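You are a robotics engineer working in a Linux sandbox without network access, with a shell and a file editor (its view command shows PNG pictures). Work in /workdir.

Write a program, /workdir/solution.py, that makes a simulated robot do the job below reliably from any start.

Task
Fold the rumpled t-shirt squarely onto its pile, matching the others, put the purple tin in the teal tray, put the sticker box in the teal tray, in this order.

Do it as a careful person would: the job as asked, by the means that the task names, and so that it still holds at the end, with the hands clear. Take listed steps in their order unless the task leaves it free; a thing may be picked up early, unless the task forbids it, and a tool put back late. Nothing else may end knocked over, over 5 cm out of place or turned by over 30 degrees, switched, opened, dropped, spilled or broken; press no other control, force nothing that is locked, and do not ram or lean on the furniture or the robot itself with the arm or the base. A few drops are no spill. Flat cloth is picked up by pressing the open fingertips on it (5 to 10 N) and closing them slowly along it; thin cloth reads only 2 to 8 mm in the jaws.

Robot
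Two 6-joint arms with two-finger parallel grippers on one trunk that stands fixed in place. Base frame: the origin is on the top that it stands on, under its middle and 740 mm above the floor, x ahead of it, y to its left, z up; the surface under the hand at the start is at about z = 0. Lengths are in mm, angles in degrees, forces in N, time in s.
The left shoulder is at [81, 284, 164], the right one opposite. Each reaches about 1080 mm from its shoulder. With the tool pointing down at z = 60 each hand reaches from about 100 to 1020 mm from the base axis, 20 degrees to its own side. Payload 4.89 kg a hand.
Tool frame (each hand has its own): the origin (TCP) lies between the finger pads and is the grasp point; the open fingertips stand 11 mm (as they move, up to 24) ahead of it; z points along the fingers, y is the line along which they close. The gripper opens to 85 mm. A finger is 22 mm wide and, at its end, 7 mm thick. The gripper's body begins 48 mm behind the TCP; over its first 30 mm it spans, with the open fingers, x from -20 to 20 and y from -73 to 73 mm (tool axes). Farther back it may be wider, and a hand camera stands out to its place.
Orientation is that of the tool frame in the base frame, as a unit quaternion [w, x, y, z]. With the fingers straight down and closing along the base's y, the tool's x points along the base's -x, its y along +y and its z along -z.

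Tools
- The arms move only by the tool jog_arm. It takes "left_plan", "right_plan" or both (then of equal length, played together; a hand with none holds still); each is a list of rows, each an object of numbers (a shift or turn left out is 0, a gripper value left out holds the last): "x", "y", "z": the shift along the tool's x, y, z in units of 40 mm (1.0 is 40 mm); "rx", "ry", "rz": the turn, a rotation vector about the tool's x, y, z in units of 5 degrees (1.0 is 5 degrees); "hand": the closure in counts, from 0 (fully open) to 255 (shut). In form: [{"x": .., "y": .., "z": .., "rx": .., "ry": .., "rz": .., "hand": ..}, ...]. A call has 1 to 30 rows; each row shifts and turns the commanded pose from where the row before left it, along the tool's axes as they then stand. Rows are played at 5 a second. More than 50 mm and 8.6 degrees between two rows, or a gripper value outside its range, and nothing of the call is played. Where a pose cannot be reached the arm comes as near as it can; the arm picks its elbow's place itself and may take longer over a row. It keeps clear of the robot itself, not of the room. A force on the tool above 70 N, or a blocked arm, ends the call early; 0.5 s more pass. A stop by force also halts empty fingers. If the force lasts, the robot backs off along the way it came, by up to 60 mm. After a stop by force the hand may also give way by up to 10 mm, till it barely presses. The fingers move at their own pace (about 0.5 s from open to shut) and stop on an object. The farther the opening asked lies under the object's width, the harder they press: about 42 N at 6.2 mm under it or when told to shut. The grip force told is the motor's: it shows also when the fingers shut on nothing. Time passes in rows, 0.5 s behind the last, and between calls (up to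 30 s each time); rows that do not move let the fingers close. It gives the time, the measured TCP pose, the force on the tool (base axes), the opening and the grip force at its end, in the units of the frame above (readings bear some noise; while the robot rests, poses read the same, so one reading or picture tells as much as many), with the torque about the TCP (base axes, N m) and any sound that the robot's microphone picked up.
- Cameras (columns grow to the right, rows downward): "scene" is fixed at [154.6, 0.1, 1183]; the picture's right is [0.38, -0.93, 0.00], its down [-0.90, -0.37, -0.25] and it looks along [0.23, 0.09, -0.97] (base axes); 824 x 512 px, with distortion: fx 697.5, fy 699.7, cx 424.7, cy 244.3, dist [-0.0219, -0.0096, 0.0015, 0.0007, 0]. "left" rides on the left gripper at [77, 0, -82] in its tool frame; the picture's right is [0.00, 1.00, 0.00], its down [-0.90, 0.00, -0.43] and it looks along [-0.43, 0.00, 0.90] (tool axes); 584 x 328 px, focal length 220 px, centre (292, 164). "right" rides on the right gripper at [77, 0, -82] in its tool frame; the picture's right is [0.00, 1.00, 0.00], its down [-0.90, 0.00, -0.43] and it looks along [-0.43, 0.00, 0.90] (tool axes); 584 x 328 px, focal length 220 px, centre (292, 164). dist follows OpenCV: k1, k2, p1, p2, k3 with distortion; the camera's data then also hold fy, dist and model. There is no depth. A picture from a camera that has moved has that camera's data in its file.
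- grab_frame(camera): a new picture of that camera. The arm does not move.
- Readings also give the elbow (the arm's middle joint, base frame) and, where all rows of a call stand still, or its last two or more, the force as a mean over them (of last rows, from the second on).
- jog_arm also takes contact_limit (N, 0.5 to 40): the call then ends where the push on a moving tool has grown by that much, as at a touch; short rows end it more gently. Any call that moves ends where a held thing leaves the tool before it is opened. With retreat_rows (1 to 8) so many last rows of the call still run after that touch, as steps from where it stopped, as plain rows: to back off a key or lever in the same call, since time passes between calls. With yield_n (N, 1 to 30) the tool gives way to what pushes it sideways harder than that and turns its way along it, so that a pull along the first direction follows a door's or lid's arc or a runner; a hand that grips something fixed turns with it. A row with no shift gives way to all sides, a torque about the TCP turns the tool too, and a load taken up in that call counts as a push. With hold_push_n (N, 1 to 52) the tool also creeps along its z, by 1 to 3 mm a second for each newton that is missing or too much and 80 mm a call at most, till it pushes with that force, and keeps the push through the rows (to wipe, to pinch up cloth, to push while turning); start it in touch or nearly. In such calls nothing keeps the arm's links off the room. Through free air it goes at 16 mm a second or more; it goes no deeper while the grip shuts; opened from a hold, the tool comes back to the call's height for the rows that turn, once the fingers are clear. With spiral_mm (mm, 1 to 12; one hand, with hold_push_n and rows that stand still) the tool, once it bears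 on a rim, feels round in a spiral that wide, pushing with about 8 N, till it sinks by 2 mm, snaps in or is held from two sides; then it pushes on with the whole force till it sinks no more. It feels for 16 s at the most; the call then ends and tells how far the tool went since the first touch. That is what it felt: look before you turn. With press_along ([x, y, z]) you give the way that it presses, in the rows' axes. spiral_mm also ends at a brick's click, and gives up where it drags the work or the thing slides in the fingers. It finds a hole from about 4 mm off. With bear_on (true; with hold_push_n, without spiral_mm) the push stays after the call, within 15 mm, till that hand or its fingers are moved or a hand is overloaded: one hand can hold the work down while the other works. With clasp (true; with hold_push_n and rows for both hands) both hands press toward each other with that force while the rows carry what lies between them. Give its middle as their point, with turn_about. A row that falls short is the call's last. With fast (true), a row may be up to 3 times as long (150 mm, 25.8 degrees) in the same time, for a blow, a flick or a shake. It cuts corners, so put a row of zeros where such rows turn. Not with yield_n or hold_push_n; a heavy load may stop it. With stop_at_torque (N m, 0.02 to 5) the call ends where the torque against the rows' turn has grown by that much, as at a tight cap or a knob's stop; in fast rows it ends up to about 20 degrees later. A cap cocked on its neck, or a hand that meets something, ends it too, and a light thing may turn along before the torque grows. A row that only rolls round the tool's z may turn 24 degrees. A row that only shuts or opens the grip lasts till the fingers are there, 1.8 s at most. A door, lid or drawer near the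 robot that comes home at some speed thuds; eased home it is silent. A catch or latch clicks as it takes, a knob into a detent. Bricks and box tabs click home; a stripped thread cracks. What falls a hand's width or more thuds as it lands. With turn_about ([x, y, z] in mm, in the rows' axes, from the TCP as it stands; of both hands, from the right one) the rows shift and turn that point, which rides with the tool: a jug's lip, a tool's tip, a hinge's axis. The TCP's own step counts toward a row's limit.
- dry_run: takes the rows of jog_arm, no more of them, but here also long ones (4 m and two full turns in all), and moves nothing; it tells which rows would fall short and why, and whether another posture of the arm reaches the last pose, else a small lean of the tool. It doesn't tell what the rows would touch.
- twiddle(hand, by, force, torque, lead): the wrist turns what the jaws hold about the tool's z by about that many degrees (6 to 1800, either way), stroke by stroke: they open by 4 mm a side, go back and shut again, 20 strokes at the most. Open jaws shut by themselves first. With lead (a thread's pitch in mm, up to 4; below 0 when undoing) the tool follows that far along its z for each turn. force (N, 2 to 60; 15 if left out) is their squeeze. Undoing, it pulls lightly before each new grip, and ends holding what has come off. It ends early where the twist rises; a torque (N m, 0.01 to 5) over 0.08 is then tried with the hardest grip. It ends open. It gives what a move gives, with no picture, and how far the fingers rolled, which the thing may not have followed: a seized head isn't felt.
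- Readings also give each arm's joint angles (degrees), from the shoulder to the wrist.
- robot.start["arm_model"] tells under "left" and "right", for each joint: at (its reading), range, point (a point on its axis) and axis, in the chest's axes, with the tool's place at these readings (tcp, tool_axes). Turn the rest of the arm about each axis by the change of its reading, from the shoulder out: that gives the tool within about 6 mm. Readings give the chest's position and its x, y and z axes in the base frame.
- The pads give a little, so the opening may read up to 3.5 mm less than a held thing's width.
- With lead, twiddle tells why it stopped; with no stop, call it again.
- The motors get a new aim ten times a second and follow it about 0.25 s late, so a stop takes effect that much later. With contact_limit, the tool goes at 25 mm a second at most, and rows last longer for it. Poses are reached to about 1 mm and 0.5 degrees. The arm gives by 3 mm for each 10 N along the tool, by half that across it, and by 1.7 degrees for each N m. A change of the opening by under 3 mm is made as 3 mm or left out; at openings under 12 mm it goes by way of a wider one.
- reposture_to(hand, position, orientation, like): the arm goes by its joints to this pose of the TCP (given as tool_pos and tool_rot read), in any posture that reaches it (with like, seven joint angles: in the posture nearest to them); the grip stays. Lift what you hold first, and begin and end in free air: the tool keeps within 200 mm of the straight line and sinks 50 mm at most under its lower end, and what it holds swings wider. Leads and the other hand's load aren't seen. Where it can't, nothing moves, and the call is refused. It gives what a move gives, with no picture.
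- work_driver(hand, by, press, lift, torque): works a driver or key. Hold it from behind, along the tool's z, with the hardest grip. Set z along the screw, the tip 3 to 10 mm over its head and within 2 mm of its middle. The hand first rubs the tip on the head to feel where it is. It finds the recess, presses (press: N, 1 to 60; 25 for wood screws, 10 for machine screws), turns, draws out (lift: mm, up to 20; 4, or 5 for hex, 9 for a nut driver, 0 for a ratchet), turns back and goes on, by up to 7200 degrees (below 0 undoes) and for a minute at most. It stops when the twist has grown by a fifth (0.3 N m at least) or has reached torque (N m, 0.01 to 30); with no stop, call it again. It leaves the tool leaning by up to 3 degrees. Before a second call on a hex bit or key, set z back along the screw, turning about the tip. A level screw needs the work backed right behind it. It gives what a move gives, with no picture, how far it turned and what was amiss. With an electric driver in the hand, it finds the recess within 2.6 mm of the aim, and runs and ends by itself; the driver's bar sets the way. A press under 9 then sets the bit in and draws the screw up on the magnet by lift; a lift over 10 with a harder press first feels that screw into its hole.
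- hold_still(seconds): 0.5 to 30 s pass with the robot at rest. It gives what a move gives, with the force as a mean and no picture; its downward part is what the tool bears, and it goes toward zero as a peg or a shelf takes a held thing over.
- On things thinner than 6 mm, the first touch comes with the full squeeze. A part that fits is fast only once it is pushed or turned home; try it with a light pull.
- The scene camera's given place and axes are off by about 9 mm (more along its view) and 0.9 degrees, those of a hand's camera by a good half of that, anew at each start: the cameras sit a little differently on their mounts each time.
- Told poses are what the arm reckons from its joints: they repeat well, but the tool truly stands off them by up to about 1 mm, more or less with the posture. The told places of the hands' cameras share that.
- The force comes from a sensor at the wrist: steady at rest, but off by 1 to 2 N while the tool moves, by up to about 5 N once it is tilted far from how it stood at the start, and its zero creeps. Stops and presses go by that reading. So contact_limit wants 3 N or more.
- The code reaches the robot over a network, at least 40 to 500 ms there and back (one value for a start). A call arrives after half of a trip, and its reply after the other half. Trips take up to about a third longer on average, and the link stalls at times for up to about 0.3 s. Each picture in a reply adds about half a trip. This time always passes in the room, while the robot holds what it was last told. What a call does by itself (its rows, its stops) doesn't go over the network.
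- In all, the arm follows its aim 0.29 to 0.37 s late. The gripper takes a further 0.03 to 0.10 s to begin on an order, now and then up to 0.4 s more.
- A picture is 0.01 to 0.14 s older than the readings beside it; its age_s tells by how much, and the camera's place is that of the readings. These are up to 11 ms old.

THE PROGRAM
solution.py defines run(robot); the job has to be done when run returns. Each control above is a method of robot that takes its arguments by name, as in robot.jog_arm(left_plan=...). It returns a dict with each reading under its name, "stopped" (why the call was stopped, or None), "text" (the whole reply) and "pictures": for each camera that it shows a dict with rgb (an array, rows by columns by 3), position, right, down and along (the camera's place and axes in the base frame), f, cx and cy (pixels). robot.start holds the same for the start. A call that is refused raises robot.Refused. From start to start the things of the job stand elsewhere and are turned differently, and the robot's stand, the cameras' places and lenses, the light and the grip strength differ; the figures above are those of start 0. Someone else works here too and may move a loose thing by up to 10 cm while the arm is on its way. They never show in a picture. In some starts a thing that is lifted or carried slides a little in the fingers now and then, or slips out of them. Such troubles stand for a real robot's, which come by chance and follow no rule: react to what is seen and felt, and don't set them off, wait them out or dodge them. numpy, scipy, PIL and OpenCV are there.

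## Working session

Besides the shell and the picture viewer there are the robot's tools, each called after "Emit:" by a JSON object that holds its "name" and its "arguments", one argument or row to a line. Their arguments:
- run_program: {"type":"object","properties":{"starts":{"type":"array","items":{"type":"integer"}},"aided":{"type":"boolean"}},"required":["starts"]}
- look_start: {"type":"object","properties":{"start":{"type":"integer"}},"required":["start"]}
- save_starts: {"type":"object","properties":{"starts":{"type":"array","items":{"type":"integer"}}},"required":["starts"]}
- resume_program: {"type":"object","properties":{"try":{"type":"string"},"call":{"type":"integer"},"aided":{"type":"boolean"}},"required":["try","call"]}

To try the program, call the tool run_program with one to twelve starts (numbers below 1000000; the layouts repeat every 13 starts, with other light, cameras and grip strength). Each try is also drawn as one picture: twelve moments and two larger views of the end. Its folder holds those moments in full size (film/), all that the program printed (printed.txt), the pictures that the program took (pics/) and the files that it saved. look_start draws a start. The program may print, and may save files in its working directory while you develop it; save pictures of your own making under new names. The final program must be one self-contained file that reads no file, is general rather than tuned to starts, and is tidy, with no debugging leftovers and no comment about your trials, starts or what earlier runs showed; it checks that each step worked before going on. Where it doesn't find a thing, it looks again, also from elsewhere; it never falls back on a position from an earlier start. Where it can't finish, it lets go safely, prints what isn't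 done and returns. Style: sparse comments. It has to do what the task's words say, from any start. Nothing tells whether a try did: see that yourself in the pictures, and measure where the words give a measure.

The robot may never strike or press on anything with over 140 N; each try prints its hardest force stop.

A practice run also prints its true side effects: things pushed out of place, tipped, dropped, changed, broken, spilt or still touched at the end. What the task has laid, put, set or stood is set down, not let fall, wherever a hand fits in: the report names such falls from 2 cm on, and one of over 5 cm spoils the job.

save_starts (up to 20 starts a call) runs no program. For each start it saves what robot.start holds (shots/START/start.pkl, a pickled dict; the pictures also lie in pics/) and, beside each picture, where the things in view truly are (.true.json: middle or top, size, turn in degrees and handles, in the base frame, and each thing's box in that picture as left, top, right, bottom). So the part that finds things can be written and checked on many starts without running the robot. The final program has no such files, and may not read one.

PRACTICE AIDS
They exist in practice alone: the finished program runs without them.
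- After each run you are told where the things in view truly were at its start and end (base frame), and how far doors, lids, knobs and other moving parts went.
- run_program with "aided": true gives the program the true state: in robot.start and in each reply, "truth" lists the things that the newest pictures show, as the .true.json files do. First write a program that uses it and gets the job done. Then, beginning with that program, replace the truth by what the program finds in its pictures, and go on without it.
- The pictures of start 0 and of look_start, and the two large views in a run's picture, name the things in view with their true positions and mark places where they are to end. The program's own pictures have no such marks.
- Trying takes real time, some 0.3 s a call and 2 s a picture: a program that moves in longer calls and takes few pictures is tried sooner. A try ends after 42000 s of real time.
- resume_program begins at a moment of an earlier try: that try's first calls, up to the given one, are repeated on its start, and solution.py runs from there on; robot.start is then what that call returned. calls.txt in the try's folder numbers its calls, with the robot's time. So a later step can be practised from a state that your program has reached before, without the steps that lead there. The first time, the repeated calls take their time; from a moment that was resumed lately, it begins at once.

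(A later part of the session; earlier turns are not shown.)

```bash
cd /workdir; cat src/d_see.py src/e_scene.py src/f_shirt.py
```

```text
# Top views share one grid: rows run towards the robot, columns to its right.
CORNER, CELL, SHAPE = vec(900, 900), 2.0, (480, 900)
GRID = CORNER - CELL * np.moveaxis(np.indices(SHAPE), 0, -1)

# Colours as log(red / green) and log(green / blue), less those of the table.
TINTS = {"table": (0, 0), "cloth": (0.32, 0.04), "grey": (-0.27, -0.45),
         "purple tin": (0, -0.78), "sticker box": (-0.48, -0.78), "teal tray": (-1.0, -0.48)}


def disc(mm):
    return cv2.getStructuringElement(cv2.MORPH_ELLIPSE, (2 * round(mm / CELL) + 1,) * 2)


def grown(mask, mm):
    return (cv2.dilate if mm > 0 else cv2.erode)(mask.astype(np.uint8), disc(abs(mm))) > 0


def opened(mask, mm):
    return grown(grown(mask, -mm), mm)


def closed(mask, mm):
    return grown(grown(mask, mm), -mm)


def blobs(mask, least=0):
    """The connected parts of a mask with at least this area in square mm, the largest first."""
    _, labels, stats, _ = cv2.connectedComponentsWithStats(mask.astype(np.uint8))
    area = stats[1:, cv2.CC_STAT_AREA] * CELL ** 2
    return [labels == i + 1 for i in np.argsort(-area)[:12] if area[i] >= least]


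def filled(points):
    hull = cv2.convexHull(np.round((CORNER - points) / CELL)[:, ::-1].astype(np.int32))
    return cv2.fillConvexPoly(np.zeros(SHAPE, np.uint8), hull, 1) > 0


def sample(image, xy, order=0):
    return ndi.map_coordinates(image, ((CORNER - xy) / CELL).T, order=order, mode="nearest")


class Rect:
    def __init__(self, centre, axis, length, width, top=0.0):
        self.centre, self.axis, self.length, self.width, self.top = centre, axis, length, width, top

    @classmethod
    def around(cls, mask):
        centre, (w, h), angle = cv2.minAreaRect(GRID[mask].astype(np.float32))
        return cls(vec(*centre), bearing(angle + 90 * (h > w)), max(w, h) + CELL, min(w, h) + CELL)

    @classmethod
    def along(cls, points, axis):
        frame = np.array([axis, perp(axis)])
        local = points @ frame.T
        return cls((local.max(0) + local.min(0)) / 2 @ frame, axis, *np.ptp(local, axis=0) + CELL)

    def edges(self, points):
        """Rows of how far along, with the left and the right edge there, short of the rounded ends."""
        along, across = self.local(points).T
        rows = [(x, across[np.abs(along - x) < 10]) for x in np.linspace(22 - self.length / 2, self.length / 2 - 50, 7)]
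        return np.array([(x, y.max(initial=0) + 1, y.min(initial=0) - 1) for x, y in rows])

    def local(self, xy):
        return (xy - self.centre) @ np.stack([self.axis, perp(self.axis)], 1)

    def at(self, along, across):
        return self.centre + along * self.axis + across * perp(self.axis)

    def mask(self, margin=0.0):
        return (np.abs(self.local(GRID)) < vec(self.length, self.width) / 2 + margin).all(-1)


class View:
    """A hand camera's picture; mount is the correction of the camera's turn and place."""

    def __init__(self, picture, hand, mount=np.zeros(6)):
        self.picture, self.hand, self.mount = picture, hand, mount
        self.logs = np.log(cv2.GaussianBlur(picture["rgb"].astype(np.float32), (0, 0), 0.7) + 4)
        self.tint = -np.diff(self.logs, axis=2)
        wood = self.tint[(np.abs(self.tint - (0.33, 0.44)) < (0.13, 0.2)).all(2) & (self.logs[..., 1] > 3.8)]
        self.tint -= np.median(wood, 0) if len(wood) > 500 else vec(0.33, 0.44)
        self.free = self.past_fingers()

    def frame(self, mount=None):
        mount = self.mount if mount is None else mount
        axes = np.array([self.picture[k] for k in ("right", "down", "along")], float).T
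        return vec(*self.picture["position"]) + axes @ mount[3:], axes @ Rot.from_rotvec(np.radians(mount[:3])).as_matrix()

    def pixels(self, points, mount=None):
        origin, axes = self.frame(mount)
        p, d = self.picture, (points - origin) @ axes
        x, y = np.moveaxis(d[..., :2] / np.maximum(d[..., 2:], 1e-3), -1, 0)
        if p.get("dist") is not None:
            k1, k2, p1, p2, k3 = p["dist"]
            r2 = np.minimum(x * x + y * y, 2.5)
            k = 1 + r2 * (k1 + r2 * (k2 + r2 * k3))
            x, y = x * k + 2 * p1 * x * y + p2 * (r2 + 2 * x * x), y * k + p1 * (r2 + 2 * y * y) + 2 * p2 * x * y
        return np.stack([p["cx"] + p["f"] * x, p["cy"] + p.get("fy", p["f"]) * y], -1)

    def past_fingers(self):
        """The pixels that the hand's own open fingers leave free."""
        p, free = self.picture, np.ones(self.logs.shape[:2], np.uint8)
        for side in (1, -1):
            outline = vec((0.36, 0.12), (0.62, 0.14), (0.9, 0.4), (2, 0.8), (2, 1), (0, 1), (0, 0.6), (0.34, 0.57)) * (side, 1)
            cv2.fillPoly(free, [np.round(outline * p["f"] + (p["cx"], p["cy"])).astype(np.int32)], 0)
        return free

    def top(self, z=0.0):
        return Top(self, z)


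class Top:
    """A view redrawn from straight above, as if all lay at height z."""

    def __init__(self, view, z):
        uv = view.pixels(np.dstack([GRID, np.full(SHAPE, z)])).astype(np.float32)
        self.seen = cv2.remap(view.free, uv, None, cv2.INTER_NEAREST) > 0
        self.tint = cv2.remap(view.tint, uv, None, cv2.INTER_LINEAR)
        self.light = cv2.remap(view.logs[..., 1], uv, None, cv2.INTER_LINEAR)
        nearest = np.argmin([((self.tint - t) ** 2).sum(2) for t in np.float32(list(TINTS.values()))], 0)
        self.has = {name: (nearest == i) & self.seen for i, name in enumerate(TINTS)}


def calibrate(views, table):
    """Finds how the cameras sit on their mounts from the table's grain in overlapping views."""
    grain, good = [], []
    for view in views:
        top = view.top()
        bare = grown(top.has["table"] & table & (np.linalg.norm(GRID - view.frame()[0][:2], axis=2) < 520), -5).astype(np.float32)
        blur = [cv2.GaussianBlur(top.light * bare, (0, 0), s) / (cv2.GaussianBlur(bare, (0, 0), s) + 1e-3) for s in (1, 5)]
        grain.append(np.clip(blur[0] - blur[1], -0.06, 0.06) * bare)
        good.append(cv2.blur(bare, (41, 41)) > 0.85)
    pairs, steps = [], np.moveaxis(np.mgrid[-10:11, -10:11], 0, -1)
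    for i, j in itertools.combinations(range(len(views)), 2):
        found = []
        for r, c in np.argwhere((good[i] & good[j])[30:-30:25, 30:-30:25]) * 25 + 30:
            score = cv2.matchTemplate(grain[j][r - 30:r + 31, c - 30:c + 31], grain[i][r - 20:r + 21, c - 20:c + 21], cv2.TM_CCOEFF_NORMED)
            if score.max() > 0.6:
                weight = np.exp((score - score.max()) * 25)[..., None]
                shift = (steps * weight).sum((0, 1)) / weight.sum()
                spread = np.einsum("abi,abj->ij", (steps - shift) * weight, steps - shift) / weight.sum() * CELL ** 2
                value, axes = np.linalg.eigh(spread)
                found.append((GRID[r, c], GRID[r, c] - shift * CELL, (axes / (0.5 + value / 4)).T))
        if found:
            pairs.append((i, j, *map(np.array, zip(*found))))

    def moved(view, xy, mounts):
        (p, R), (q, S) = view.frame(), view.frame(mounts[HANDS.index(view.hand)])
        rays = (np.c_[xy, np.zeros(len(xy))] - p) @ R @ S.T
        return q[:2] - rays[:, :2] * q[2] / rays[:, 2:]

    def misfit(x):
        mounts = x.reshape(2, 6)
        apart = [np.einsum("nij,nj->ni", w, moved(views[i], p, mounts) - moved(views[j], q, mounts)).ravel() for i, j, p, q, w in pairs]
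        return np.concatenate([*apart, (mounts / (0.3, 0.3, 0.3, 3, 3, 3)).ravel()])

    return dict(zip(HANDS, least_squares(misfit, np.zeros(12), loss="soft_l1", x_scale="jac").x.reshape(2, 6)))


def mean_of(tops, layer):
    return sum(layer(top) * top.seen for top in tops) / np.maximum(sum(top.seen.astype(np.float32) for top in tops), 1)


def shares(views, z=0.0):
    """For each colour, the share of the views that show it at each place; and where any view sees."""
    tops = [view.top(z) for view in views]
    return {name: mean_of(tops, lambda top: top.has[name]) for name in TINTS}, np.any([top.seen for top in tops], 0)


def find_table(views):
    bare = blobs(opened(shares(views)[0]["table"] > 0.5, 8))[0]
    x, y = GRID[..., 0], GRID[..., 1]
    far = np.median(np.where(bare, x, 0).max(0)[np.abs(y[0]) < 300])
    rows = (x[:, 0] > far - 300) & (x[:, 0] < far - 20)
    left, right = np.median(np.where(bare, y, 0).max(1)[rows]), np.median(np.where(bare, y, 0).min(1)[rows])
    return (x > 0) & (x < far - 3) & (y < left - 3) & (y > right + 3)


def print_height(views, points):
    """The height at which the views agree best about the print on the cloth."""
    def spread(z):
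        where = np.c_[points, np.full(len(points), z)]
        return np.std([ndi.map_coordinates(view.tint[..., 0], view.pixels(where).T[::-1], order=1) for view in views], 0).mean()

    return min(np.arange(10.0, 130, 2), key=spread)


def pile_outline(views, near, z):
    cloth = (shares(views, z)[0]["cloth"] > 0.6) & near
    return opened(ndi.binary_fill_holes(closed(cloth, 6)), 6)


class Scene:
    """What stands where on the table."""

    def __init__(self, a):
        self.a, self.mounts = a, dict.fromkeys(HANDS, np.zeros(6))
        views = []
        for shift in (0, -60, -120):
            for x, y, z, yaw in ((520, 250, 430, 90), (500, 240, 430, 0), (290, 250, 480, 0), (520, 200, 430, -90)):
                views += self.look({h: (vec(x, SIDE[h] * y + shift, z), down(SIDE[h] * yaw), 85) for h in HANDS})
            if self.survey(views):
                return
        raise Trouble("the pile was not found")

    def view(self, h):
        return View(self.a.robot.grab_frame(camera=h)["pictures"][h], h, self.mounts[h])

    def look(self, poses):
        travel(self.a, poses)
        return [self.view(h) for h in poses]

    def look_at_pile(self, centre):
        return [self.look({"right": (vec(*(centre + (155, side)), 340), down(0, 30, (-1, 0)), 85)})[0] for side in (-70, 70)]

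    def survey(self, views):
        self.table = find_table(views)
        for _ in range(2):
            self.mounts = calibrate(views, self.table)
            for view in views:
                view.mount = self.mounts[view.hand]
        share, seen = shares(views)
        cloths = [filled(GRID[part]) for part in blobs(closed(opened((share["cloth"] > 0.4) & self.table, 6), 8), 12000)]
        board = [(share["grey"] > 0.4)[grown(part, 16) & ~part].mean() for part in cloths]
        if max(board, default=0) < 0.15:
            return False
        patch = cloths.pop(int(np.argmax(board)))
        things = self.table & seen & opened(share["table"] < 0.3, 6) & (GRID[..., 0] > 135)
        for part in cloths:
            things &= ~grown(part, 30)
        self.heights = LOW * (grown(things, 6) & ~grown(patch, 30) | things)
        for part in blobs(things & ~grown(patch, 60) & (share["grey"] > 0.4), 20000):
            self.heights[filled(GRID[part])] = 92
        self.a.height = lambda xy: sample(self.heights, xy)
        self.seen_at = {name: GRID[part].mean(0) for name in ("purple tin", "sticker box", "teal tray")
                        for part in blobs(opened((share[name] > 0.4) & self.table, 4), 500)[:1]}
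        self.plan_room(GRID[patch].mean(0)[1])
        return self.find_pile(patch)

    def plan_room(self, beside):
        """Finds the free lane beside the pile, and the line in it on which the shirt is folded."""
        x, y = GRID[:, 0, 0], GRID[0, :, 1]
        self.far = GRID[self.table][:, 0].max()
        free = (self.table & (self.heights == 0))[(x > 150) & (x < self.far - 40)].all(0)
        lanes, count = ndi.label(free)
        lane = y[lanes == 1 + np.argmax([(lanes == i + 1).sum() for i in range(count)])]
        self.right, self.left = lane.min(), lane.max()
        by_sleeve = GRID[(self.heights > 0) & (GRID[..., 0] > 440) & (GRID[..., 1] < self.right), 1].max(initial=-1000)
        self.middle = max(min(0.0, self.left - 265), self.right + 175, by_sleeve + 212)

    def find_pile(self, patch):
        """The pile's top becomes a rectangle whose axis runs from the collar to the fold."""
        views = self.look_at_pile(GRID[patch].mean(0))
        top = print_height(views, GRID[grown(patch, -30)])
        parts = blobs(pile_outline(views, grown(patch, 45) & self.table, top - 8), 25000)
        if not parts:
            return False
        self.pile = Rect.around(parts[0])
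        mark = grown(parts[0], -15) & (shares(views, top)[0]["cloth"] < 0.4)
        if not mark.any():
            return False
        self.pile.axis, self.pile.top = self.pile.axis * np.sign(self.pile.local(GRID[mark])[:, 0].mean()), top
        self.heights[self.pile.mask(5)] = top
        keep("pile", views)
        return True

    def loose_cloth(self, share):
        return blobs(closed(opened((share["cloth"] > 0.6) & self.table & ~self.pile.mask(18), 4), 5), 5000)[:1]

    def shirt(self):
        """Looks at the free lane with both hands, from further places where the shirt isn't wholly seen."""
        views = []
        for x, y in ((450, self.middle), (330, self.middle - 120), (570, self.middle + 40), (450, self.middle - 280)):
            views += self.look({h: (vec(x, min(y, 120) + SIDE[h] * 160, 440), down(-90 * SIDE[h]), 85) for h in HANDS})
            share, seen = shares(views)
            for part in self.loose_cloth(share):
                if seen[grown(part, 10)].all():
                    keep("shirt", views)
                    return Shirt(part, share["grey"] > 0.6, [view.top(3) for view in views])
        return None
class Shirt:
    """The shirt's outline on the table, with how pale and how creased it looks at each place."""

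    def __init__(self, cloth, white, tops):
        self.mask = blobs(ndi.binary_fill_holes(closed(cloth | opened(white & filled(GRID[cloth]), 4), 4)))[0]
        self.points = GRID[self.mask]
        self.centre, self.area = self.points.mean(0), len(self.points) * CELL ** 2
        line = max(cv2.findContours(self.mask.astype(np.uint8), cv2.RETR_EXTERNAL, cv2.CHAIN_APPROX_NONE)[0], key=len)
        self.outline = CORNER - CELL * line[:, 0, ::-1]
        self.corners = CORNER - CELL * cv2.approxPolyDP(cv2.convexHull(line), 2.0, True)[:, 0, ::-1]
        red = mean_of(tops, lambda top: ndi.gaussian_filter(top.tint[..., 0], 1))
        self.pale = np.median(red[self.mask]) - red > 0.12
        self.creased = mean_of(tops, lambda top: np.abs(ndi.gaussian_filter(top.light, 1.5) - ndi.gaussian_filter(top.light, 6))) > 0.07

    def covers(self, origin, u, v, us, vs):
        points = origin + np.array(list(itertools.product(us, vs))) @ np.array([u, v])
        return sample(self.mask.astype(np.uint8), points).mean()

    def around(self, place, radius):
        return self.points[np.linalg.norm(self.points - place, axis=1) < radius]

    def tip(self, way, among=None):
        points = self.outline if among is None else among
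        reach = points @ unit(way)
        return points[reach > reach.max() - 1.5].mean(0)

    def farthest(self, place):
        return self.tip(self.outline[np.argmax(np.linalg.norm(self.outline - place, axis=1))] - place)

    def inside(self, tip, depth=19):
        """A place to pinch, a little way in from a point of the outline."""
        return tip + depth * unit(self.around(tip, depth + 26).mean(0) - tip)

    def end_near(self, place):
        """The shirt's end next to where a hand let go of it."""
        nearest = self.outline[np.argmin(np.linalg.norm(self.outline - place, axis=1))]
        return self.tip(place - self.centre, self.around(nearest, 45))

    def away_from(self, ends):
        """The direction from the line between two places towards the shirt's middle."""
        across = perp(unit(ends[1] - ends[0]))
        return across if (self.centre - ends[0]) @ across > 0 else -across

    def depths(self, hem):
        return (self.outline - hem[0]) @ self.away_from(hem)

    def sleeves(self, hem):
        upper = self.outline[self.depths(hem) > 0.55 * self.depths(hem).max()]
        return [self.tip(side * perp(self.away_from(hem)), upper) for side in (1, -1)]

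    def edge_near(self, place, outward):
        """Where the cloth ends on the line from a place outwards."""
        near = self.around(place, 40) - place
        return place + outward * (near[np.abs(near @ perp(outward)) < 8] @ outward).max(initial=-10)

    def hem(self):
        """The two ends of a straight edge about as long as the hem, with square corners; the body lies to the right of their line."""
        best, found = 1.76, None
        for p, q in itertools.permutations(self.corners, 2):
            size, u = norm(q - p), unit(q - p)
            v = -perp(u)
            if 245 < size < 345 and (self.centre - p) @ v > 0:
                along, deep = np.linspace(20, size - 20, 15), np.linspace(25, 190, 9)
                free = 1 - max(self.covers(p, u, v, along, (-24,)), *(self.covers(p, u, v, (x,), deep) for x in (-32, size + 32)))
                score = min(self.covers(p, u, v, half, deep) for half in (along[:3], along, along[-3:])) + free - abs(size - 318) / 1000
                if score > best:
                    best, found = score, (self.tip(-u - v, self.around(p, 45)), self.tip(u - v, self.around(q, 45)))
        return found

    def face_up(self, hem):
        chest = Rect((hem[0] + hem[1]) / 2 + 225 * self.away_from(hem), self.away_from(hem), 76, 150)
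        return (self.pale & chest.mask() & grown(self.mask, -6)).sum() * CELL ** 2 > 120

    def spread(self, hem, slack):
        """The body's frame, from the middle of the hem to that of the neck, where the shirt lies flat."""
        foot, axis = (hem[0] + hem[1]) / 2, self.away_from(hem)
        body = Rect(foot, axis, 0, norm(hem[1] - hem[0]))
        local = body.local(self.points)
        body.length = local[np.abs(local[:, 1]) < 100, 0].max()
        top = local[(local[:, 0] > body.length - 24) & (np.abs(local[:, 1]) < 130), 1]
        neck = (top.max() + top.min()) / 2
        body.axis = unit(body.at(body.length, neck) - foot)
        full = self.covers(foot, body.axis, perp(body.axis), np.linspace(15, body.length - 60, 30), np.linspace(-140, 140, 20))
        sleeves = min(local[:, 1].max(), -local[:, 1].min())
        creased = self.creased[Rect(body.at(150, 0), body.axis, 265, 250).mask()].mean()
        trace("spread", ii(foot), round(heading(body.axis), 1), "L", round(body.length), "W", round(body.width), "neck", round(neck), "full", round(full, 3), "sleeves", round(sleeves), "creased", round(creased, 3), "slack", slack)
        whole = body.length > SHORT and body.width > 294 - 8 * slack and full > 0.975 and sleeves > 168 - 10 * slack
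        return body if whole and np.ptp(top) < 225 and abs(neck) < 35 and creased < 0.12 + 0.1 * slack else None
```

```bash
cd /workdir; cat src/h_fold.py src/i_items.py src/y_main.py dev/dbg.py dev/mk.sh dev/lg.sh
```

```text
def overhang(scene, view, body, side):
    """How far out from the body's middle line the cloth lies beside the chest."""
    keep("edge", [view])
    for part in scene.loose_cloth(shares([view], 10)[0]):
        local = body.local(GRID[part])
        return (side * local[np.abs(local[:, 0] - body.length + 105) < 65, 1]).max(initial=0)
    raise Trouble("the shirt was not found")


def fold_side(scene, shirt, body, side):
    """Folds one side with its sleeve onto the back, a little farther at the hem so that this end stays hidden later."""
    local = body.local(shirt.points) * (1, side)
    edge = local[local[:, 0] < 45, 1].max()
    sleeve = local[np.abs(local[:, 0] - body.length + 98) < 12, 1].max()
    corner = local[local[:, 1] > edge - 35, 0].min() + 15, edge - 8
    near, far = HANDS[::side]
    half, inward = scene.pile.width / 2 - 3, vec(*-side * perp(body.axis), 0)

    def turn_in(a, out, lean):
        starts = {near: (*corner, half - 9), far: (body.length - 98, min(sleeve - 13, out), half)}
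        fold_over(a, {h: (body.at(x, side * y), body.at(x, side * (2 * line + 11 - y)), 0) for h, (x, y, line) in starts.items()}, lean)
        release(a, [near])
        a.move({near: (vec(*body.at(body.length - 140, side * (half + 10)), 330), down(-90 * side), 85)})
        for _ in range(3 if a.robot else 0):
            excess = overhang(scene, scene.view(near), body, side) - half
            trace("EXCESS", side, round(excess, 1), "sleeve", round(sleeve), "out", out, "lean", lean)
            draw_in = lambda a: a.move({far: (a.pos(far) + min(1.8 * excess, 45) * inward,)}, step=25)
            if excess < 3.5 or not a.can(draw_in):
                break
            draw_in(a)
        release(a, [far])

    scene.a.first([partial(turn_in, out=out, lean=lean) for out in (225, 205, 185, 165, 150, 135) if out < max(sleeve + 7, 136) for lean in (45, 30, 15)])


def measure(scene, axis):
    """The shirt and the rectangle around it, with its length along the given axis."""
    shirt = scene.shirt()
    if shirt is None:
        raise Trouble("the shirt was not found")
    rect = Rect.along(shirt.points, axis)
    trace("RECT", ii(rect.centre), round(heading(rect.axis), 1), round(rect.length), round(rect.width), round(shirt.area / rect.length / rect.width, 3), rect.edges(shirt.points).round().tolist())
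    return shirt, rect


def fold_hem(scene, shirt, strip):
    """Folds the hem up towards the collar."""
    local, moves = strip.local(shirt.points), {}
    line = strip.length / 2 - scene.pile.length - 16
    for h in HANDS:
        y = SIDE[h] * ((local[local[:, 0] < 50 - strip.length / 2, 1] * SIDE[h]).max() - 14)
        x = local[np.abs(local[:, 1] - y) < 10, 0].min() + 9
        moves[h] = strip.at(x, y), strip.at(2 * line - x, y), heading(strip.axis) - 90 * SIDE[h]

    def turn_up(a, lean):
        fold_over(a, moves, lean, z=3, land=22)
        release(a, HANDS)

    scene.a.first([partial(turn_up, lean=lean) for lean in (45, 35, 25, 10)])


def fold(scene, shirt, body):
    """Folds the flat shirt to the pile's size and returns the packet's rectangle."""
    pile = scene.pile
    fold_side(scene, shirt, body, 1)
    shirt, _ = measure(scene, body.axis)
    fold_side(scene, shirt, body, -1)
    shirt, strip = measure(scene, body.axis)
    along, left, right = strip.edges(shirt.points).T
    strip = Rect.along(shirt.points, unit(strip.axis + np.polyfit(along, (left + right) / 2, 1)[0] * perp(strip.axis)))
    trace("STRIP", round(heading(strip.axis), 1), round(strip.width))
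    if strip.width > pile.width + 16 or np.median(left - right) < pile.width - 26 or shirt.area < 0.84 * strip.length * strip.width:
        raise Trouble("the sides are not folded squarely")
    fold_hem(scene, shirt, strip)
    shirt, packet = measure(scene, strip.axis)
    if packet.width > pile.width + 16 or not -14 < packet.length - pile.length < 20 or shirt.area < 0.84 * packet.length * packet.width:
        raise Trouble("the hem is not folded squarely")
    _, left, right = packet.edges(shirt.points)[0]
    return Rect(packet.at(0, (left + right) / 2), packet.axis, packet.length, left - right)


def stack(scene, packet):
    styles = [((20, 20), (45, 45), 0), ((26, 20), (60, 45), 7), ((33, 18), (75, 45), 14), ((36, 20), (80, 50), 18)]
    scene.a.first([partial(carry_to_pile, packet=packet, pile=scene.pile, splay=dict(zip(HANDS, splay)), pitch=dict(zip(HANDS, pitch)), dodge=dodge)
                   for splay, pitch, dodge in styles])


def check_pile(scene):
    """The shirt has to lie face up on the pile, even with its edges and with nothing sticking out."""
    pile = scene.pile
    views = scene.look_at_pile(pile.centre)
    keep("stacked", views)
    parts = blobs(pile_outline(views, pile.mask(80) & scene.table, pile.top + 16), 25000)
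    logos = blobs(opened(pile.mask(-15) & (shares(views, pile.top + 22)[0]["cloth"] < 0.4), 3), 2000)
    if not parts or not logos or print_height(views, GRID[grown(logos[0], 10)]) < pile.top + 6:
        raise Trouble("the shirt does not lie face up on the pile")
    local, aside = pile.local(GRID[parts[0]]), pile.local(GRID[logos[0]].mean(0))[1]
    over = np.array([local.max(0), -local.min(0)]) - vec(pile.length, pile.width) / 2
    rows = np.abs(local[:, 0]) < pile.length / 2 - 25
    bulge = [(side * local[:, 1]).max() - 2 * (side * local[rows & (side * local[:, 1] > 0), 1]).mean() for side in (1, -1)]
    trace("PILE over [[far, left], [near, right]]", over.round().tolist(), "bulge", ii(bulge), "aside", round(aside), "logo", logos[0].sum() * 4, pile.local(GRID[logos[0]].mean(0)), "top", print_height(views, GRID[grown(logos[0], 10)]) - pile.top)
    if over.max() > 21 or over.sum(0).max() > 25 or max(bulge) > 14 or abs(aside) > 20:
        raise Trouble("the shirt does not lie squarely on the pile")
TALL = {"purple tin": 18, "sticker box": 20, "teal tray": 22}
AREA = {"purple tin": 1960, "sticker box": 3150, "teal tray": 16500}


def spot(scene, view, name):
    """The thing's rectangle where this view shows all of it."""
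    top = view.top(TALL[name] * (0.9 if name == "teal tray" else 0.6))
    for part in blobs(closed(opened(top.has[name] & scene.table, 2), 8), 0.3 * AREA[name]):
        hull = filled(GRID[part])
        if 0.75 < hull.sum() * CELL ** 2 / AREA[name] < 1.5 and top.seen[grown(hull, 5)].all():
            rect = Rect.around(hull)
            rect.centre = GRID[hull].mean(0)
            scene.seen_at[name] = rect.centre
            return rect
    return None


def find(scene, name):
    """Looks straight down on a thing where it was last seen, then over the table."""
    sweep = [(vec(x, y), 400) for y in (scene.right - 150, scene.right + 150) for x in (540, 300)]
    for _ in range(3):
        for place, z in [(scene.seen_at[name], z) for z in (230, 400) if name in scene.seen_at] + sweep:
            view = scene.look({"right": (vec(*(place + (40, 0)), z), down(0, 8, (-1, 0)), 85)})[0]
            rect = spot(scene, view, name)
            keep(name.split()[-1], [view])
            if rect and norm(rect.centre - view.frame()[0][:2]) < 0.3 * z + 20:
                return rect, view
            if rect:
                break
    raise Trouble(f"the {name} was not found")


def lies_in(thing, tray):
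    reach = np.abs(tray.local(GRID[thing.mask(-7)])).max(0)
    return (reach < vec(tray.length, tray.width) / 2 + 3).all()


def grasp_yaw(thing, name, view, tray):
    """The turn of the hand that leaves most room for the fingers beside the thing."""
    clutter = opened(~view.top(10).has["table"], 3) & ~thing.mask(7)
    room = cv2.distanceTransform((~clutter).astype(np.uint8), cv2.DIST_L2, 3) * CELL
    yaws = heading(tray.axis) + np.arange(0, 180, 15.0) if name == "purple tin" else [heading(thing.axis)]

    def score(yaw):
        fingers = [thing.centre + s * (thing.width / 2 + 12) * perp(bearing(yaw)) + t * bearing(yaw) for s in (1, -1) for t in (-9, 9)]
        return min(sample(room, np.array(fingers)).min(), 22) - abs(wrap(yaw - heading(tray.axis), 180)) / 90

    return wrap(max(yaws, key=score) - 30, 180) + 30


def pick(scene, name, thing, yaw):
    """Centres the hand over the thing, takes it gently and lifts it; returns the height at which it was taken."""
    a, h = scene.a, "right"
    view = scene.look({h: (vec(*thing.centre, 110), down(yaw), 85)})[0]
    keep("over", [view])
    now = spot(scene, view, name)
    if not now or norm(now.centre - thing.centre) > 8 or name != "purple tin" and abs(wrap(heading(now.axis) - yaw, 180)) > 8:
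        raise Trouble(f"the {name} has been moved")
    width, z = thing.width, 24
    a.move({h: ((*now.centre, 55), None, width + 12)})
    if not a.move({h: ((*now.centre, z),)}, step=10, contact_limit=8):
        raise Trouble(f"the fingers landed on the {name}")
    for gap in np.arange(width + 1, width - 14, -3.1):
        a.move({h: (None, None, gap)})
        if a.grip(h) > 10:
            break
    else:
        raise Trouble(f"the {name} was missed")
    a.move({h: ((*now.centre, 95),)}, step=25)
    return z


def put_in_tray(scene, name, beside=None):
    a, h = scene.a, "right"
    for _ in range(7):
        try:
            tray, _ = find(scene, "teal tray")
            other = find(scene, beside)[0] if beside else None
            thing, view = find(scene, name)
            trace("ITEM", name, thing.centre, round(heading(thing.axis)), thing.length, thing.width, "tray", tray.centre, round(heading(tray.axis)), tray.length, tray.width)
            if lies_in(thing, tray):
                return
            yaw = grasp_yaw(thing, name, view, tray)
            z = pick(scene, name, thing, yaw)
            along = -np.sign(tray.local(other.centre)[0]) * 37 if other else np.sign(tray.axis[1]) * 45
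            place, yaw = tray.at(along, 0), wrap(heading(tray.axis) - yaw, 180) + yaw
            a.move({h: ((*place, 95), down(yaw))}, {h: ((*place, z + 30),)}, step=25, spin=5)
            a.move({h: ((*place, z - 3),)}, step=5, contact_limit=4)
            if a.pos(h)[2] > z + 11:
                raise Trouble(f"the {name} met something over the tray")
            a.move({h: (None, None, a.opening[h] + 9)})
            rise(a, [h], 110)
            scene.seen_at[name] = place
        except Trouble as why:
            trace("TROUBLE", why)
            put_back(scene, name)
    raise Trouble(f"the {name} would not go in the tray")


def put_back(scene, name):
    """Sets a thing that is still held down where it was taken."""
    a, h = scene.a, "right"
    if a.grip(h) > 8 and a.opening[h] > 20:
        a.move({h: ((*a.pos(h)[:2], 95),)}, {h: ((*scene.seen_at[name], 95),)}, {h: ((*scene.seen_at[name], 55),)}, step=25)
        a.move({h: ((*scene.seen_at[name], 20),)}, step=5, contact_limit=4)
        a.move({h: (None, None, a.opening[h] + 9)})
    rise(a, [h], 110)
def shirt_onto_pile(scene):
    stage, ends = "heap", []
    while True:
        shirt, body = unfold(scene, stage, ends)
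        try:
            stack(scene, fold(scene, shirt, body))
            check_pile(scene)
            break
        except Trouble as why:
            trace("TROUBLE", why)
            stage, ends = let_go(scene) or ("folded", [])
    scene.heights[scene.heights <= LOW] = 0
    scene.heights[scene.pile.mask(10)] = scene.pile.top + 35


def run(robot):
    a = Arms(Counted(robot))
    steps = {"fold the t-shirt onto its pile": shirt_onto_pile,
             "put the purple tin in the teal tray": partial(put_in_tray, name="purple tin"),
             "put the sticker box in the teal tray": partial(put_in_tray, name="sticker box", beside="purple tin")}
    try:
        scene = Scene(a)
        trace("SCENE", scene.pile.centre, heading(scene.pile.axis), scene.pile.length, scene.pile.width, scene.pile.top, "lane", scene.right, scene.left, scene.middle, scene.seen_at)
        keep_scene(scene)
        for step in list(steps):
            steps[step](scene)
            del steps[step]
        rise(a, HANDS, 300)
    except Trouble as why:
        print(f"Not done: {'; '.join(steps)} ({why}).")
import time, os, pickle
START = int(os.getcwd().split('start')[-1].split('_')[0]) if 'start' in os.getcwd() else 0
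LOG = open('log.txt', 'w')
def ii(v): return [int(round(x)) for x in v]
def trace(*a): print(*a, file=LOG, flush=True)
def shirt_truth(r):
    for t in r.get('truth', {}).get('things', []) if isinstance(r.get('truth'), dict) else r.get('truth', []):
        if 'own_corners' in t: return t
CALLS, LAST = [0], [{}]
def trace_move(a, part, kw):
    r = a.last
    s = f"    #{CALLS[0]} t={r['clock']} w={time.time() % 100000:.0f} n={len(next(iter(part.values())))} {kw or ''} "
    for h in part:
        s += f"| {h[0]} {ii(r[h+'_tool_pos'])} e={ii(np.array(r[h+'_tool_pos']) - part[h][-1][0])} F={r[h+'_contact_force']} g={r[h+'_finger_gap']}/{r[h+'_gripper_force']} "
    if r['stopped']: s += 'STOP ' + r['stopped']
    extra = [l for l in r['text'].split('\n') if not l.startswith(('left_', 'right_', 'chest', 'clock', 'left joints', 'right joints', 'stops so far', 'hardest press')) and l != r['stopped']]
    trace(s, extra or '')
    t = shirt_truth(r)
    if t: trace('          ', [ii(c) for c in t['own_corners']], ii(t['neck']), t['lies_open'], t['top_z'])
class Counted:
    def __init__(self, robot):
        self.robot, self.Refused = robot, robot.Refused
        self.start = dict(robot.start)
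        if 'arm_model' not in self.start:
            self.start['arm_model'] = pickle.load(open('/workdir/shots/0/start.pkl', 'rb'))['arm_model']
    def __getattr__(self, name):
        def call(**kw):
            CALLS[0] += 1
            r = getattr(self.robot, name)(**kw)
            LAST[0] = {**LAST[0], **r}
            return r
        return call
KEPT = [0]
def keep(tag, views):
    KEPT[0] += 1
    pickle.dump([(v.picture, v.hand, v.mount) for v in views], open(f'k{KEPT[0]:02d}_{tag}.pkl', 'wb'))
    trace('KEEP', KEPT[0], tag, 'call', CALLS[0], 't', LAST[0].get('clock'), shirt_truth(LAST[0]) if tag in ('shirt', 'stacked') else '')
def keep_scene(scene):
    pickle.dump({k: vars(v) if k == 'pile' else v for k, v in vars(scene).items() if k != 'a'}, open('scene.pkl', 'wb'))
def load_scene(a, path):
    sc = Scene.__new__(Scene); sc.a = a
    vars(sc).update(pickle.load(open(path, 'rb'))); sc.pile = Rect(**sc.pile)
    a.height = lambda xy: sample(sc.heights, xy)
    return sc
DEPTH = (9, 9, 6, 12)[START % 4]
LAND = (10, 26, 18, 26)[START % 4]
cd /workdir; (cat src/[a-y]_*.py dev/dbg.py; for f in "$@"; do cat dev/$f; done) > solution.py; python3 -m py_compile solution.py; date
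grep -v "^           \[" runs/$1/log.txt | sed 's/ w=[0-9]*//; s/; the commanded pose is now the measured one//' | cut -c1-${2:-230}
```

```bash
cd /workdir; sh dev/lg.sh 020_start79 260 | grep -n -A14 "ITEM" | sed -n 1,110p
```

```text
142:ITEM purple tin [ 582.08518519 -261.61851852] 90 52.0 50.0 tray [ 480.76362759 -302.81958514] 90 168.0 100.0
143-    #187 t=351.9 n=6  | r [581, -263, 107] e=[-1, -1, -3] F=[0.5, -0.5, 0.7] g=84.7/0.0  
144-KEEP 17 over call 188 t 351.9 
145-    #189 t=353.9 n=2  | r [583, -261, 52] e=[-1, -1, -4] F=[0.3, -0.3, -0.1] g=61.9/0.0  
146-    #190 t=356.2 n=4 {'contact_limit': 8} | r [583, -261, 20] e=[-1, -1, -4] F=[0.4, -0.4, 0.2] g=61.9/0.0  
147-    #191 t=357.6 n=1  | r [583, -261, 21] e=[-1, -1, -3] F=[0.1, -0.8, 1.5] g=51.3/0.2  
148-    #192 t=359.5 n=1  | r [583, -261, 21] e=[-1, -1, -3] F=[0.9, -1.7, 2.9] g=47.9/0.2  
149-    #193 t=361.5 n=1  | r [582, -261, 22] e=[-1, -1, -2] F=[-1.1, -0.5, 3.7] g=45.2/0.3  
150-    #194 t=362.9 n=1  | r [582, -261, 22] e=[-1, -1, -2] F=[-1.5, 0.1, 7.0] g=40.5/0.8  
151-    #195 t=365.0 n=1  | r [582, -261, 22] e=[-1, -1, -2] F=[0.3, 0.7, 6.8] g=38.8/0.3  
152-TROUBLE the purple tin was missed
153-    #197 t=366.7 n=2  | r [583, -261, 106] e=[-1, -1, -4] F=[0.4, 0.5, -0.2] g=38.8/0.1  
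154-    #199 t=368.3 n=1  | r [583, -261, 146] e=[-1, -1, -4] F=[0.0, 0.2, -0.5] g=38.8/0.0  
155-    #201 t=370.8 n=6  | r [521, -303, 226] e=[0, 0, -4] F=[0.4, -0.4, -0.4] g=84.7/0.0  
156-KEEP 18 tray call 202 t 370.8 
--
161:ITEM purple tin [ 678.12686567 -278.89179104] 90 52.0 50.0 tray [ 480.8988224  -303.06512857] 90 167.99996948242188 99.99998474121094
162-    #210 t=381.1 n=14  | r [678, -280, 106] e=[0, -1, -4] F=[0.3, 0.1, 0.1] g=84.7/0.0  
163-KEEP 21 over call 211 t 381.1 
164-    #212 t=383.1 n=2  | r [677, -279, 50] e=[-1, -1, -4] F=[0.3, -0.1, 0.2] g=61.9/0.0  
165-    #213 t=385.4 n=4 {'contact_limit': 8} | r [675, -278, 19] e=[-2, -1, -5] F=[0.0, 0.4, -0.2] g=61.9/0.0  
166-    #214 t=386.8 n=1  | r [676, -278, 21] e=[-1, -1, -3] F=[-0.2, -1.3, 3.0] g=50.7/0.4  
167-    #215 t=388.0 n=1  | r [676, -278, 21] e=[-1, -1, -3] F=[0.4, -0.4, 5.2] g=49.3/37.3  
168-    #216 t=389.6 n=3  | r [676, -278, 91] e=[-1, -1, -4] F=[0.4, 0.1, -0.6] g=49.3/36.4  
169-    #217 t=392.6 n=10  | r [480, -259, 51] e=[-1, -1, -3] F=[0.3, -0.2, 0.0] g=49.3/36.4  
170-    #218 t=394.9 n=7 {'contact_limit': 4} | r [481, -259, 25] e=[0, -1, 4] F=[0.5, 0.2, 1.1] g=49.3/36.4 STOP stopped in row 7 (right hand): the force on the tool changed by as much as was asked; the commanded pose now lies on the row's line, as far along as t
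171-    #219 t=396.3 n=1  | r [480, -259, 25] e=[-1, 0, 0] F=[0.3, 0.3, -0.1] g=58.1/0.1  
172-    #221 t=398.1 n=2  | r [479, -258, 110] e=[-1, 0, 0] F=[-0.3, -0.4, -0.1] g=58.1/0.1  
173-    #223 t=399.6 n=1  | r [479, -259, 150] e=[-1, 0, 0] F=[0.3, 0.3, 0.0] g=58.1/0.0  
174-    #225 t=403.8 n=14  | r [519, -303, 230] e=[-2, 0, 0] F=[0.5, -0.1, 0.2] g=85.3/0.1  
175-KEEP 22 tray call 226 t 403.8 
--
178:ITEM purple tin [ 480.25046041 -258.16574586] 90 54.0 50.0 tray [ 481.15375332 -303.34588462] 90 167.99996948242188 99.99998474121094
179-    #231 t=408.7 n=3  | r [520, -303, 230] e=[-1, 0, 0] F=[0.2, -0.4, 0.1] g=85.3/0.0  
180-KEEP 24 tray call 232 t 408.7 
181-    #234 t=411.2 n=3  | r [519, -258, 230] e=[-1, 0, 0] F=[0.5, -0.7, 0.3] g=85.3/0.0  
182-KEEP 25 tin call 235 t 411.2 
183-    #237 t=414.1 n=5  | r [615, -364, 230] e=[-1, -1, 0] F=[0.0, -0.5, -0.8] g=85.3/0.0  
184-KEEP 26 box call 238 t 414.1 
185:ITEM sticker box [ 573.1952381  -354.86904762] 90 72.0 48.0 tray [ 481.05570165 -303.9851781 ] 90 170.0 100.0
186-    #240 t=419.1 n=14  | r [572, -355, 110] e=[-1, 0, 0] F=[0.0, -0.2, 0.7] g=85.3/0.1  
187-KEEP 27 over call 241 t 419.1 
188-    #242 t=421.1 n=2  | r [572, -354, 55] e=[-1, 0, 0] F=[-0.1, -0.2, 0.3] g=59.8/0.1  
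189-    #243 t=423.3 n=4 {'contact_limit': 8} | r [573, -354, 35] e=[0, 0, 11] F=[0.0, -0.5, 1.3] g=60.5/0.3 STOP stopped in row 4 (right hand): the force on the tool changed by as much as was asked; the commanded pose now lies on the row's line, as far along as t
190-TROUBLE the fingers landed on the sticker box
191-    #245 t=425.0 n=2  | r [572, -355, 110] e=[-1, -1, 0] F=[0.2, -0.7, 0.0] g=59.8/0.2  
192-    #247 t=426.5 n=1  | r [572, -354, 150] e=[-1, 0, 0] F=[-0.1, 0.0, -0.5] g=59.8/0.0  
193-    #249 t=430.8 n=14  | r [520, -305, 230] e=[-1, -1, 0] F=[0.2, -0.7, 0.2] g=85.3/0.0  
194-KEEP 28 tray call 250 t 430.8 
195-    #252 t=433.3 n=3  | r [519, -259, 229] e=[-2, -1, -1] F=[0.7, -0.4, 0.9] g=85.3/0.1  
196-KEEP 29 tin call 253 t 433.3 
197-    #255 t=436.0 n=4  | r [611, -354, 230] e=[-2, -1, 0] F=[0.3, -0.4, 0.0] g=85.3/0.2  
198-KEEP 30 box call 256 t 436.0 
199:ITEM sticker box [ 572.73838631 -354.22493888] 90 72.0 48.0 tray [ 481.10193364 -304.09119122] 90 170.0 100.0
200-    #258 t=440.8 n=14  | r [572, -355, 110] e=[-1, 0, 0] F=[0.3, 0.3, -0.1] g=85.3/0.0  
201-KEEP 31 over call 259 t 440.8 
202-    #260 t=442.8 n=2  | r [572, -353, 54] e=[-1, 0, -1] F=[0.2, -0.4, 0.3] g=59.8/0.1  
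203-    #261 t=445.0 n=4 {'contact_limit': 8} | r [573, -353, 35] e=[0, 0, 11] F=[0.6, 0.0, 1.3] g=60.5/0.2 STOP stopped in row 4 (right hand): the force on the tool changed by as much as was asked; the commanded pose now lies on the row's line, as far along as th
204-TROUBLE the fingers landed on the sticker box
205-    #263 t=446.7 n=2  | r [572, -353, 110] e=[-1, 0, 0] F=[0.0, -0.3, 0.1] g=59.8/0.0  
206-    #265 t=448.2 n=1  | r [572, -354, 150] e=[-1, 0, 0] F=[0.1, 0.0, 0.0] g=59.8/0.1  
207-    #267 t=452.4 n=14  | r [520, -304, 230] e=[-2, 1, 0] F=[0.9, -0.3, 0.0] g=85.3/0.0  
208-KEEP 32 tray call 268 t 452.4 
209-    #270 t=454.9 n=3  | r [519, -257, 229] e=[-2, 1, -1] F=[0.3, -0.3, 0.0] g=85.3/0.0  
210-KEEP 33 tin call 271 t 454.9 
211-    #273 t=457.6 n=4  | r [611, -354, 230] e=[-1, 0, 0] F=[0.5, -0.1, 0.2] g=85.3/0.1  
212-KEEP 34 box call 274 t 457.6 
213:ITEM sticker box [ 573.29916567 -355.10131108] 90 72.0 48.0 tray [ 481.28233591 -303.20125483] 90 167.99996948242188 99.99998474121094
214-    #276 t=462.4 n=14  | r [572, -355, 109] e=[-1, 0, -1] F=[-0.2, -0.1, 0.3] g=85.3/0.1  
215-KEEP 35 over call 277 t 462.4 
216-    #278 t=464.4 n=2  | r [572, -353, 55] e=[-1, 0, 0] F=[-0.2, -0.4, 0.2] g=59.8/0.0  
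217-    #279 t=466.6 n=4 {'contact_limit': 8} | r [573, -353, 35] e=[0, 0, 11] F=[-0.9, -0.4, 1.2] g=60.5/0.5 STOP stopped in row 4 (right hand): the force on the tool changed by as much as was asked; the commanded pose now lies on the row's line, as far along as 
218-TROUBLE the fingers landed on the sticker box
219-    #281 t=468.5 n=2  | r [572, -353, 110] e=[-1, 0, 0] F=[0.7, -0.4, 0.2] g=59.8/0.0  
220-    #283 t=470.1 n=1  | r [571, -354, 150] e=[-1, 0, 0] F=[0.0, -0.1, -0.1] g=59.8/0.1  
221-    #285 t=474.2 n=14  | r [519, -303, 229] e=[-2, 0, -1] F=[0.8, -0.3, -0.4] g=85.3/0.0  
222-KEEP 36 tray call 286 t 474.2 
223-    #288 t=476.6 n=2  | r [518, -259, 230] e=[-2, -1, 0] F=[-0.4, -1.0, -0.1] g=85.3/0.1  
224-KEEP 37 tin call 289 t 476.6 
225-    #291 t=479.3 n=4  | r [611, -354, 230] e=[-2, -1, 0] F=[0.6, -0.6, 0.0] g=85.3/0.1  
226-KEEP 38 box call 292 t 479.3 
227:ITEM sticker box [ 573.1767497  -354.91814947] 90 72.0 48.0 tray [ 481.16706558 -303.90234562] 90 169.99996948242188 99.99998474121094
228-    #294 t=484.2 n=14  | r [572, -356, 110] e=[-1, -1, 0] F=[0.9, 0.0, 0.0] g=85.3/0.1  
229-KEEP 39 over call 295 t 484.2 
230-    #296 t=486.2 n=2  | r [572, -354, 55] e=[-1, -1, 0] F=[0.7, -0.7, 0.2] g=59.8/0.1  
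231-    #297 t=488.3 n=4 {'contact_limit': 8} | r [573, -354, 35] e=[0, -1, 11] F=[-0.3, -0.8, 1.9] g=60.5/0.3 STOP stopped in row 4 (right hand): the force on the tool changed by as much as was asked; the commanded pose now lies on the row's line, as far along as
232-TROUBLE the fingers landed on the sticker box
233-    #299 t=490.1 n=2  | r [571, -354, 110] e=[-2, 0, 0] F=[0.0, -0.4, -0.3] g=60.5/0.0  
234-    #301 t=491.6 n=1  | r [572, -354, 150] e=[-2, 0, 0] F=[0.4, 0.1, -0.2] g=60.5/0.0  
235-    #303 t=495.7 n=14  | r [519, -304, 230] e=[-2, 0, 0] F=[0.5, -0.5, -0.8] g=85.3/0.0  
236-KEEP 40 tray call 304 t 495.7 
237-    #306 t=498.2 n=3  | r [518, -258, 229] e=[-2, 0, -1] F=[0.2, -0.6, -0.3] g=85.3/0.0  
238-KEEP 41 tin call 307 t 498.2 
239-    #309 t=500.9 n=4  | r [610, -354, 230] e=[-2, 0, 0] F=[0.4, -0.4, -0.4] g=85.3/0.0  
240-KEEP 42 box call 310 t 500.9 
241:ITEM sticker box [ 573.17717004 -354.91082045] 90 72.0 48.0 tray [ 481.94609034 -303.65177271] 90 170.0 98.0
242-    #312 t=505.8 n=14  | r [572, -355, 109] e=[-1, 0, -1] F=[0.6, -0.1, 0.4] g=85.3/0.1  
243-KEEP 43 over call 313 t 505.8 
244-    #314 t=507.8 n=2  | r [572, -353, 55] e=[-1, 1, 0] F=[0.0, -0.7, -0.4] g=59.8/0.1  
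245-    #315 t=509.9 n=4 {'contact_limit': 8} | r [573, -353, 35] e=[0, 0, 11] F=[0.0, -0.5, 1.5] g=60.5/0.8 STOP stopped in row 4 (right hand): the force on the tool changed by as much as was asked; the commanded pose now lies on the row's line, as far along as t
246-TROUBLE the fingers landed on the sticker box
247-    #317 t=511.7 n=2  | r [571, -353, 110] e=[-2, 0, 0] F=[0.0, 0.0, -0.4] g=60.5/0.0  
248-    #319 t=513.2 n=1  | r [572, -353, 150] e=[-1, 0, 0] F=[0.2, 0.2, -0.4] g=60.5/0.1  
249-    #321 t=517.3 n=14  | r [520, -304, 230] e=[-2, 0, 0] F=[1.0, -0.8, -0.5] g=85.3/0.0  
250-KEEP 44 tray call 322 t 517.3 
251-    #324 t=519.9 n=3  | r [518, -259, 230] e=[-2, 0, 0] F=[0.2, -1.3, -0.5] g=85.3/0.1  
252-KEEP 45 tin call 325 t 519.9 
253-    #327 t=522.8 n=4  | r [611, -354, 230] e=[-1, -1, 0] F=[-0.1, -0.1, -0.2] g=85.3/0.1  
254-KEEP 46 box call 328 t 522.8 
255:ITEM sticker box [ 573.13404508 -354.9940688 ] 90 72.0 48.0 tray [ 481.89985416 -303.77199806] 90 170.0 98.0
```

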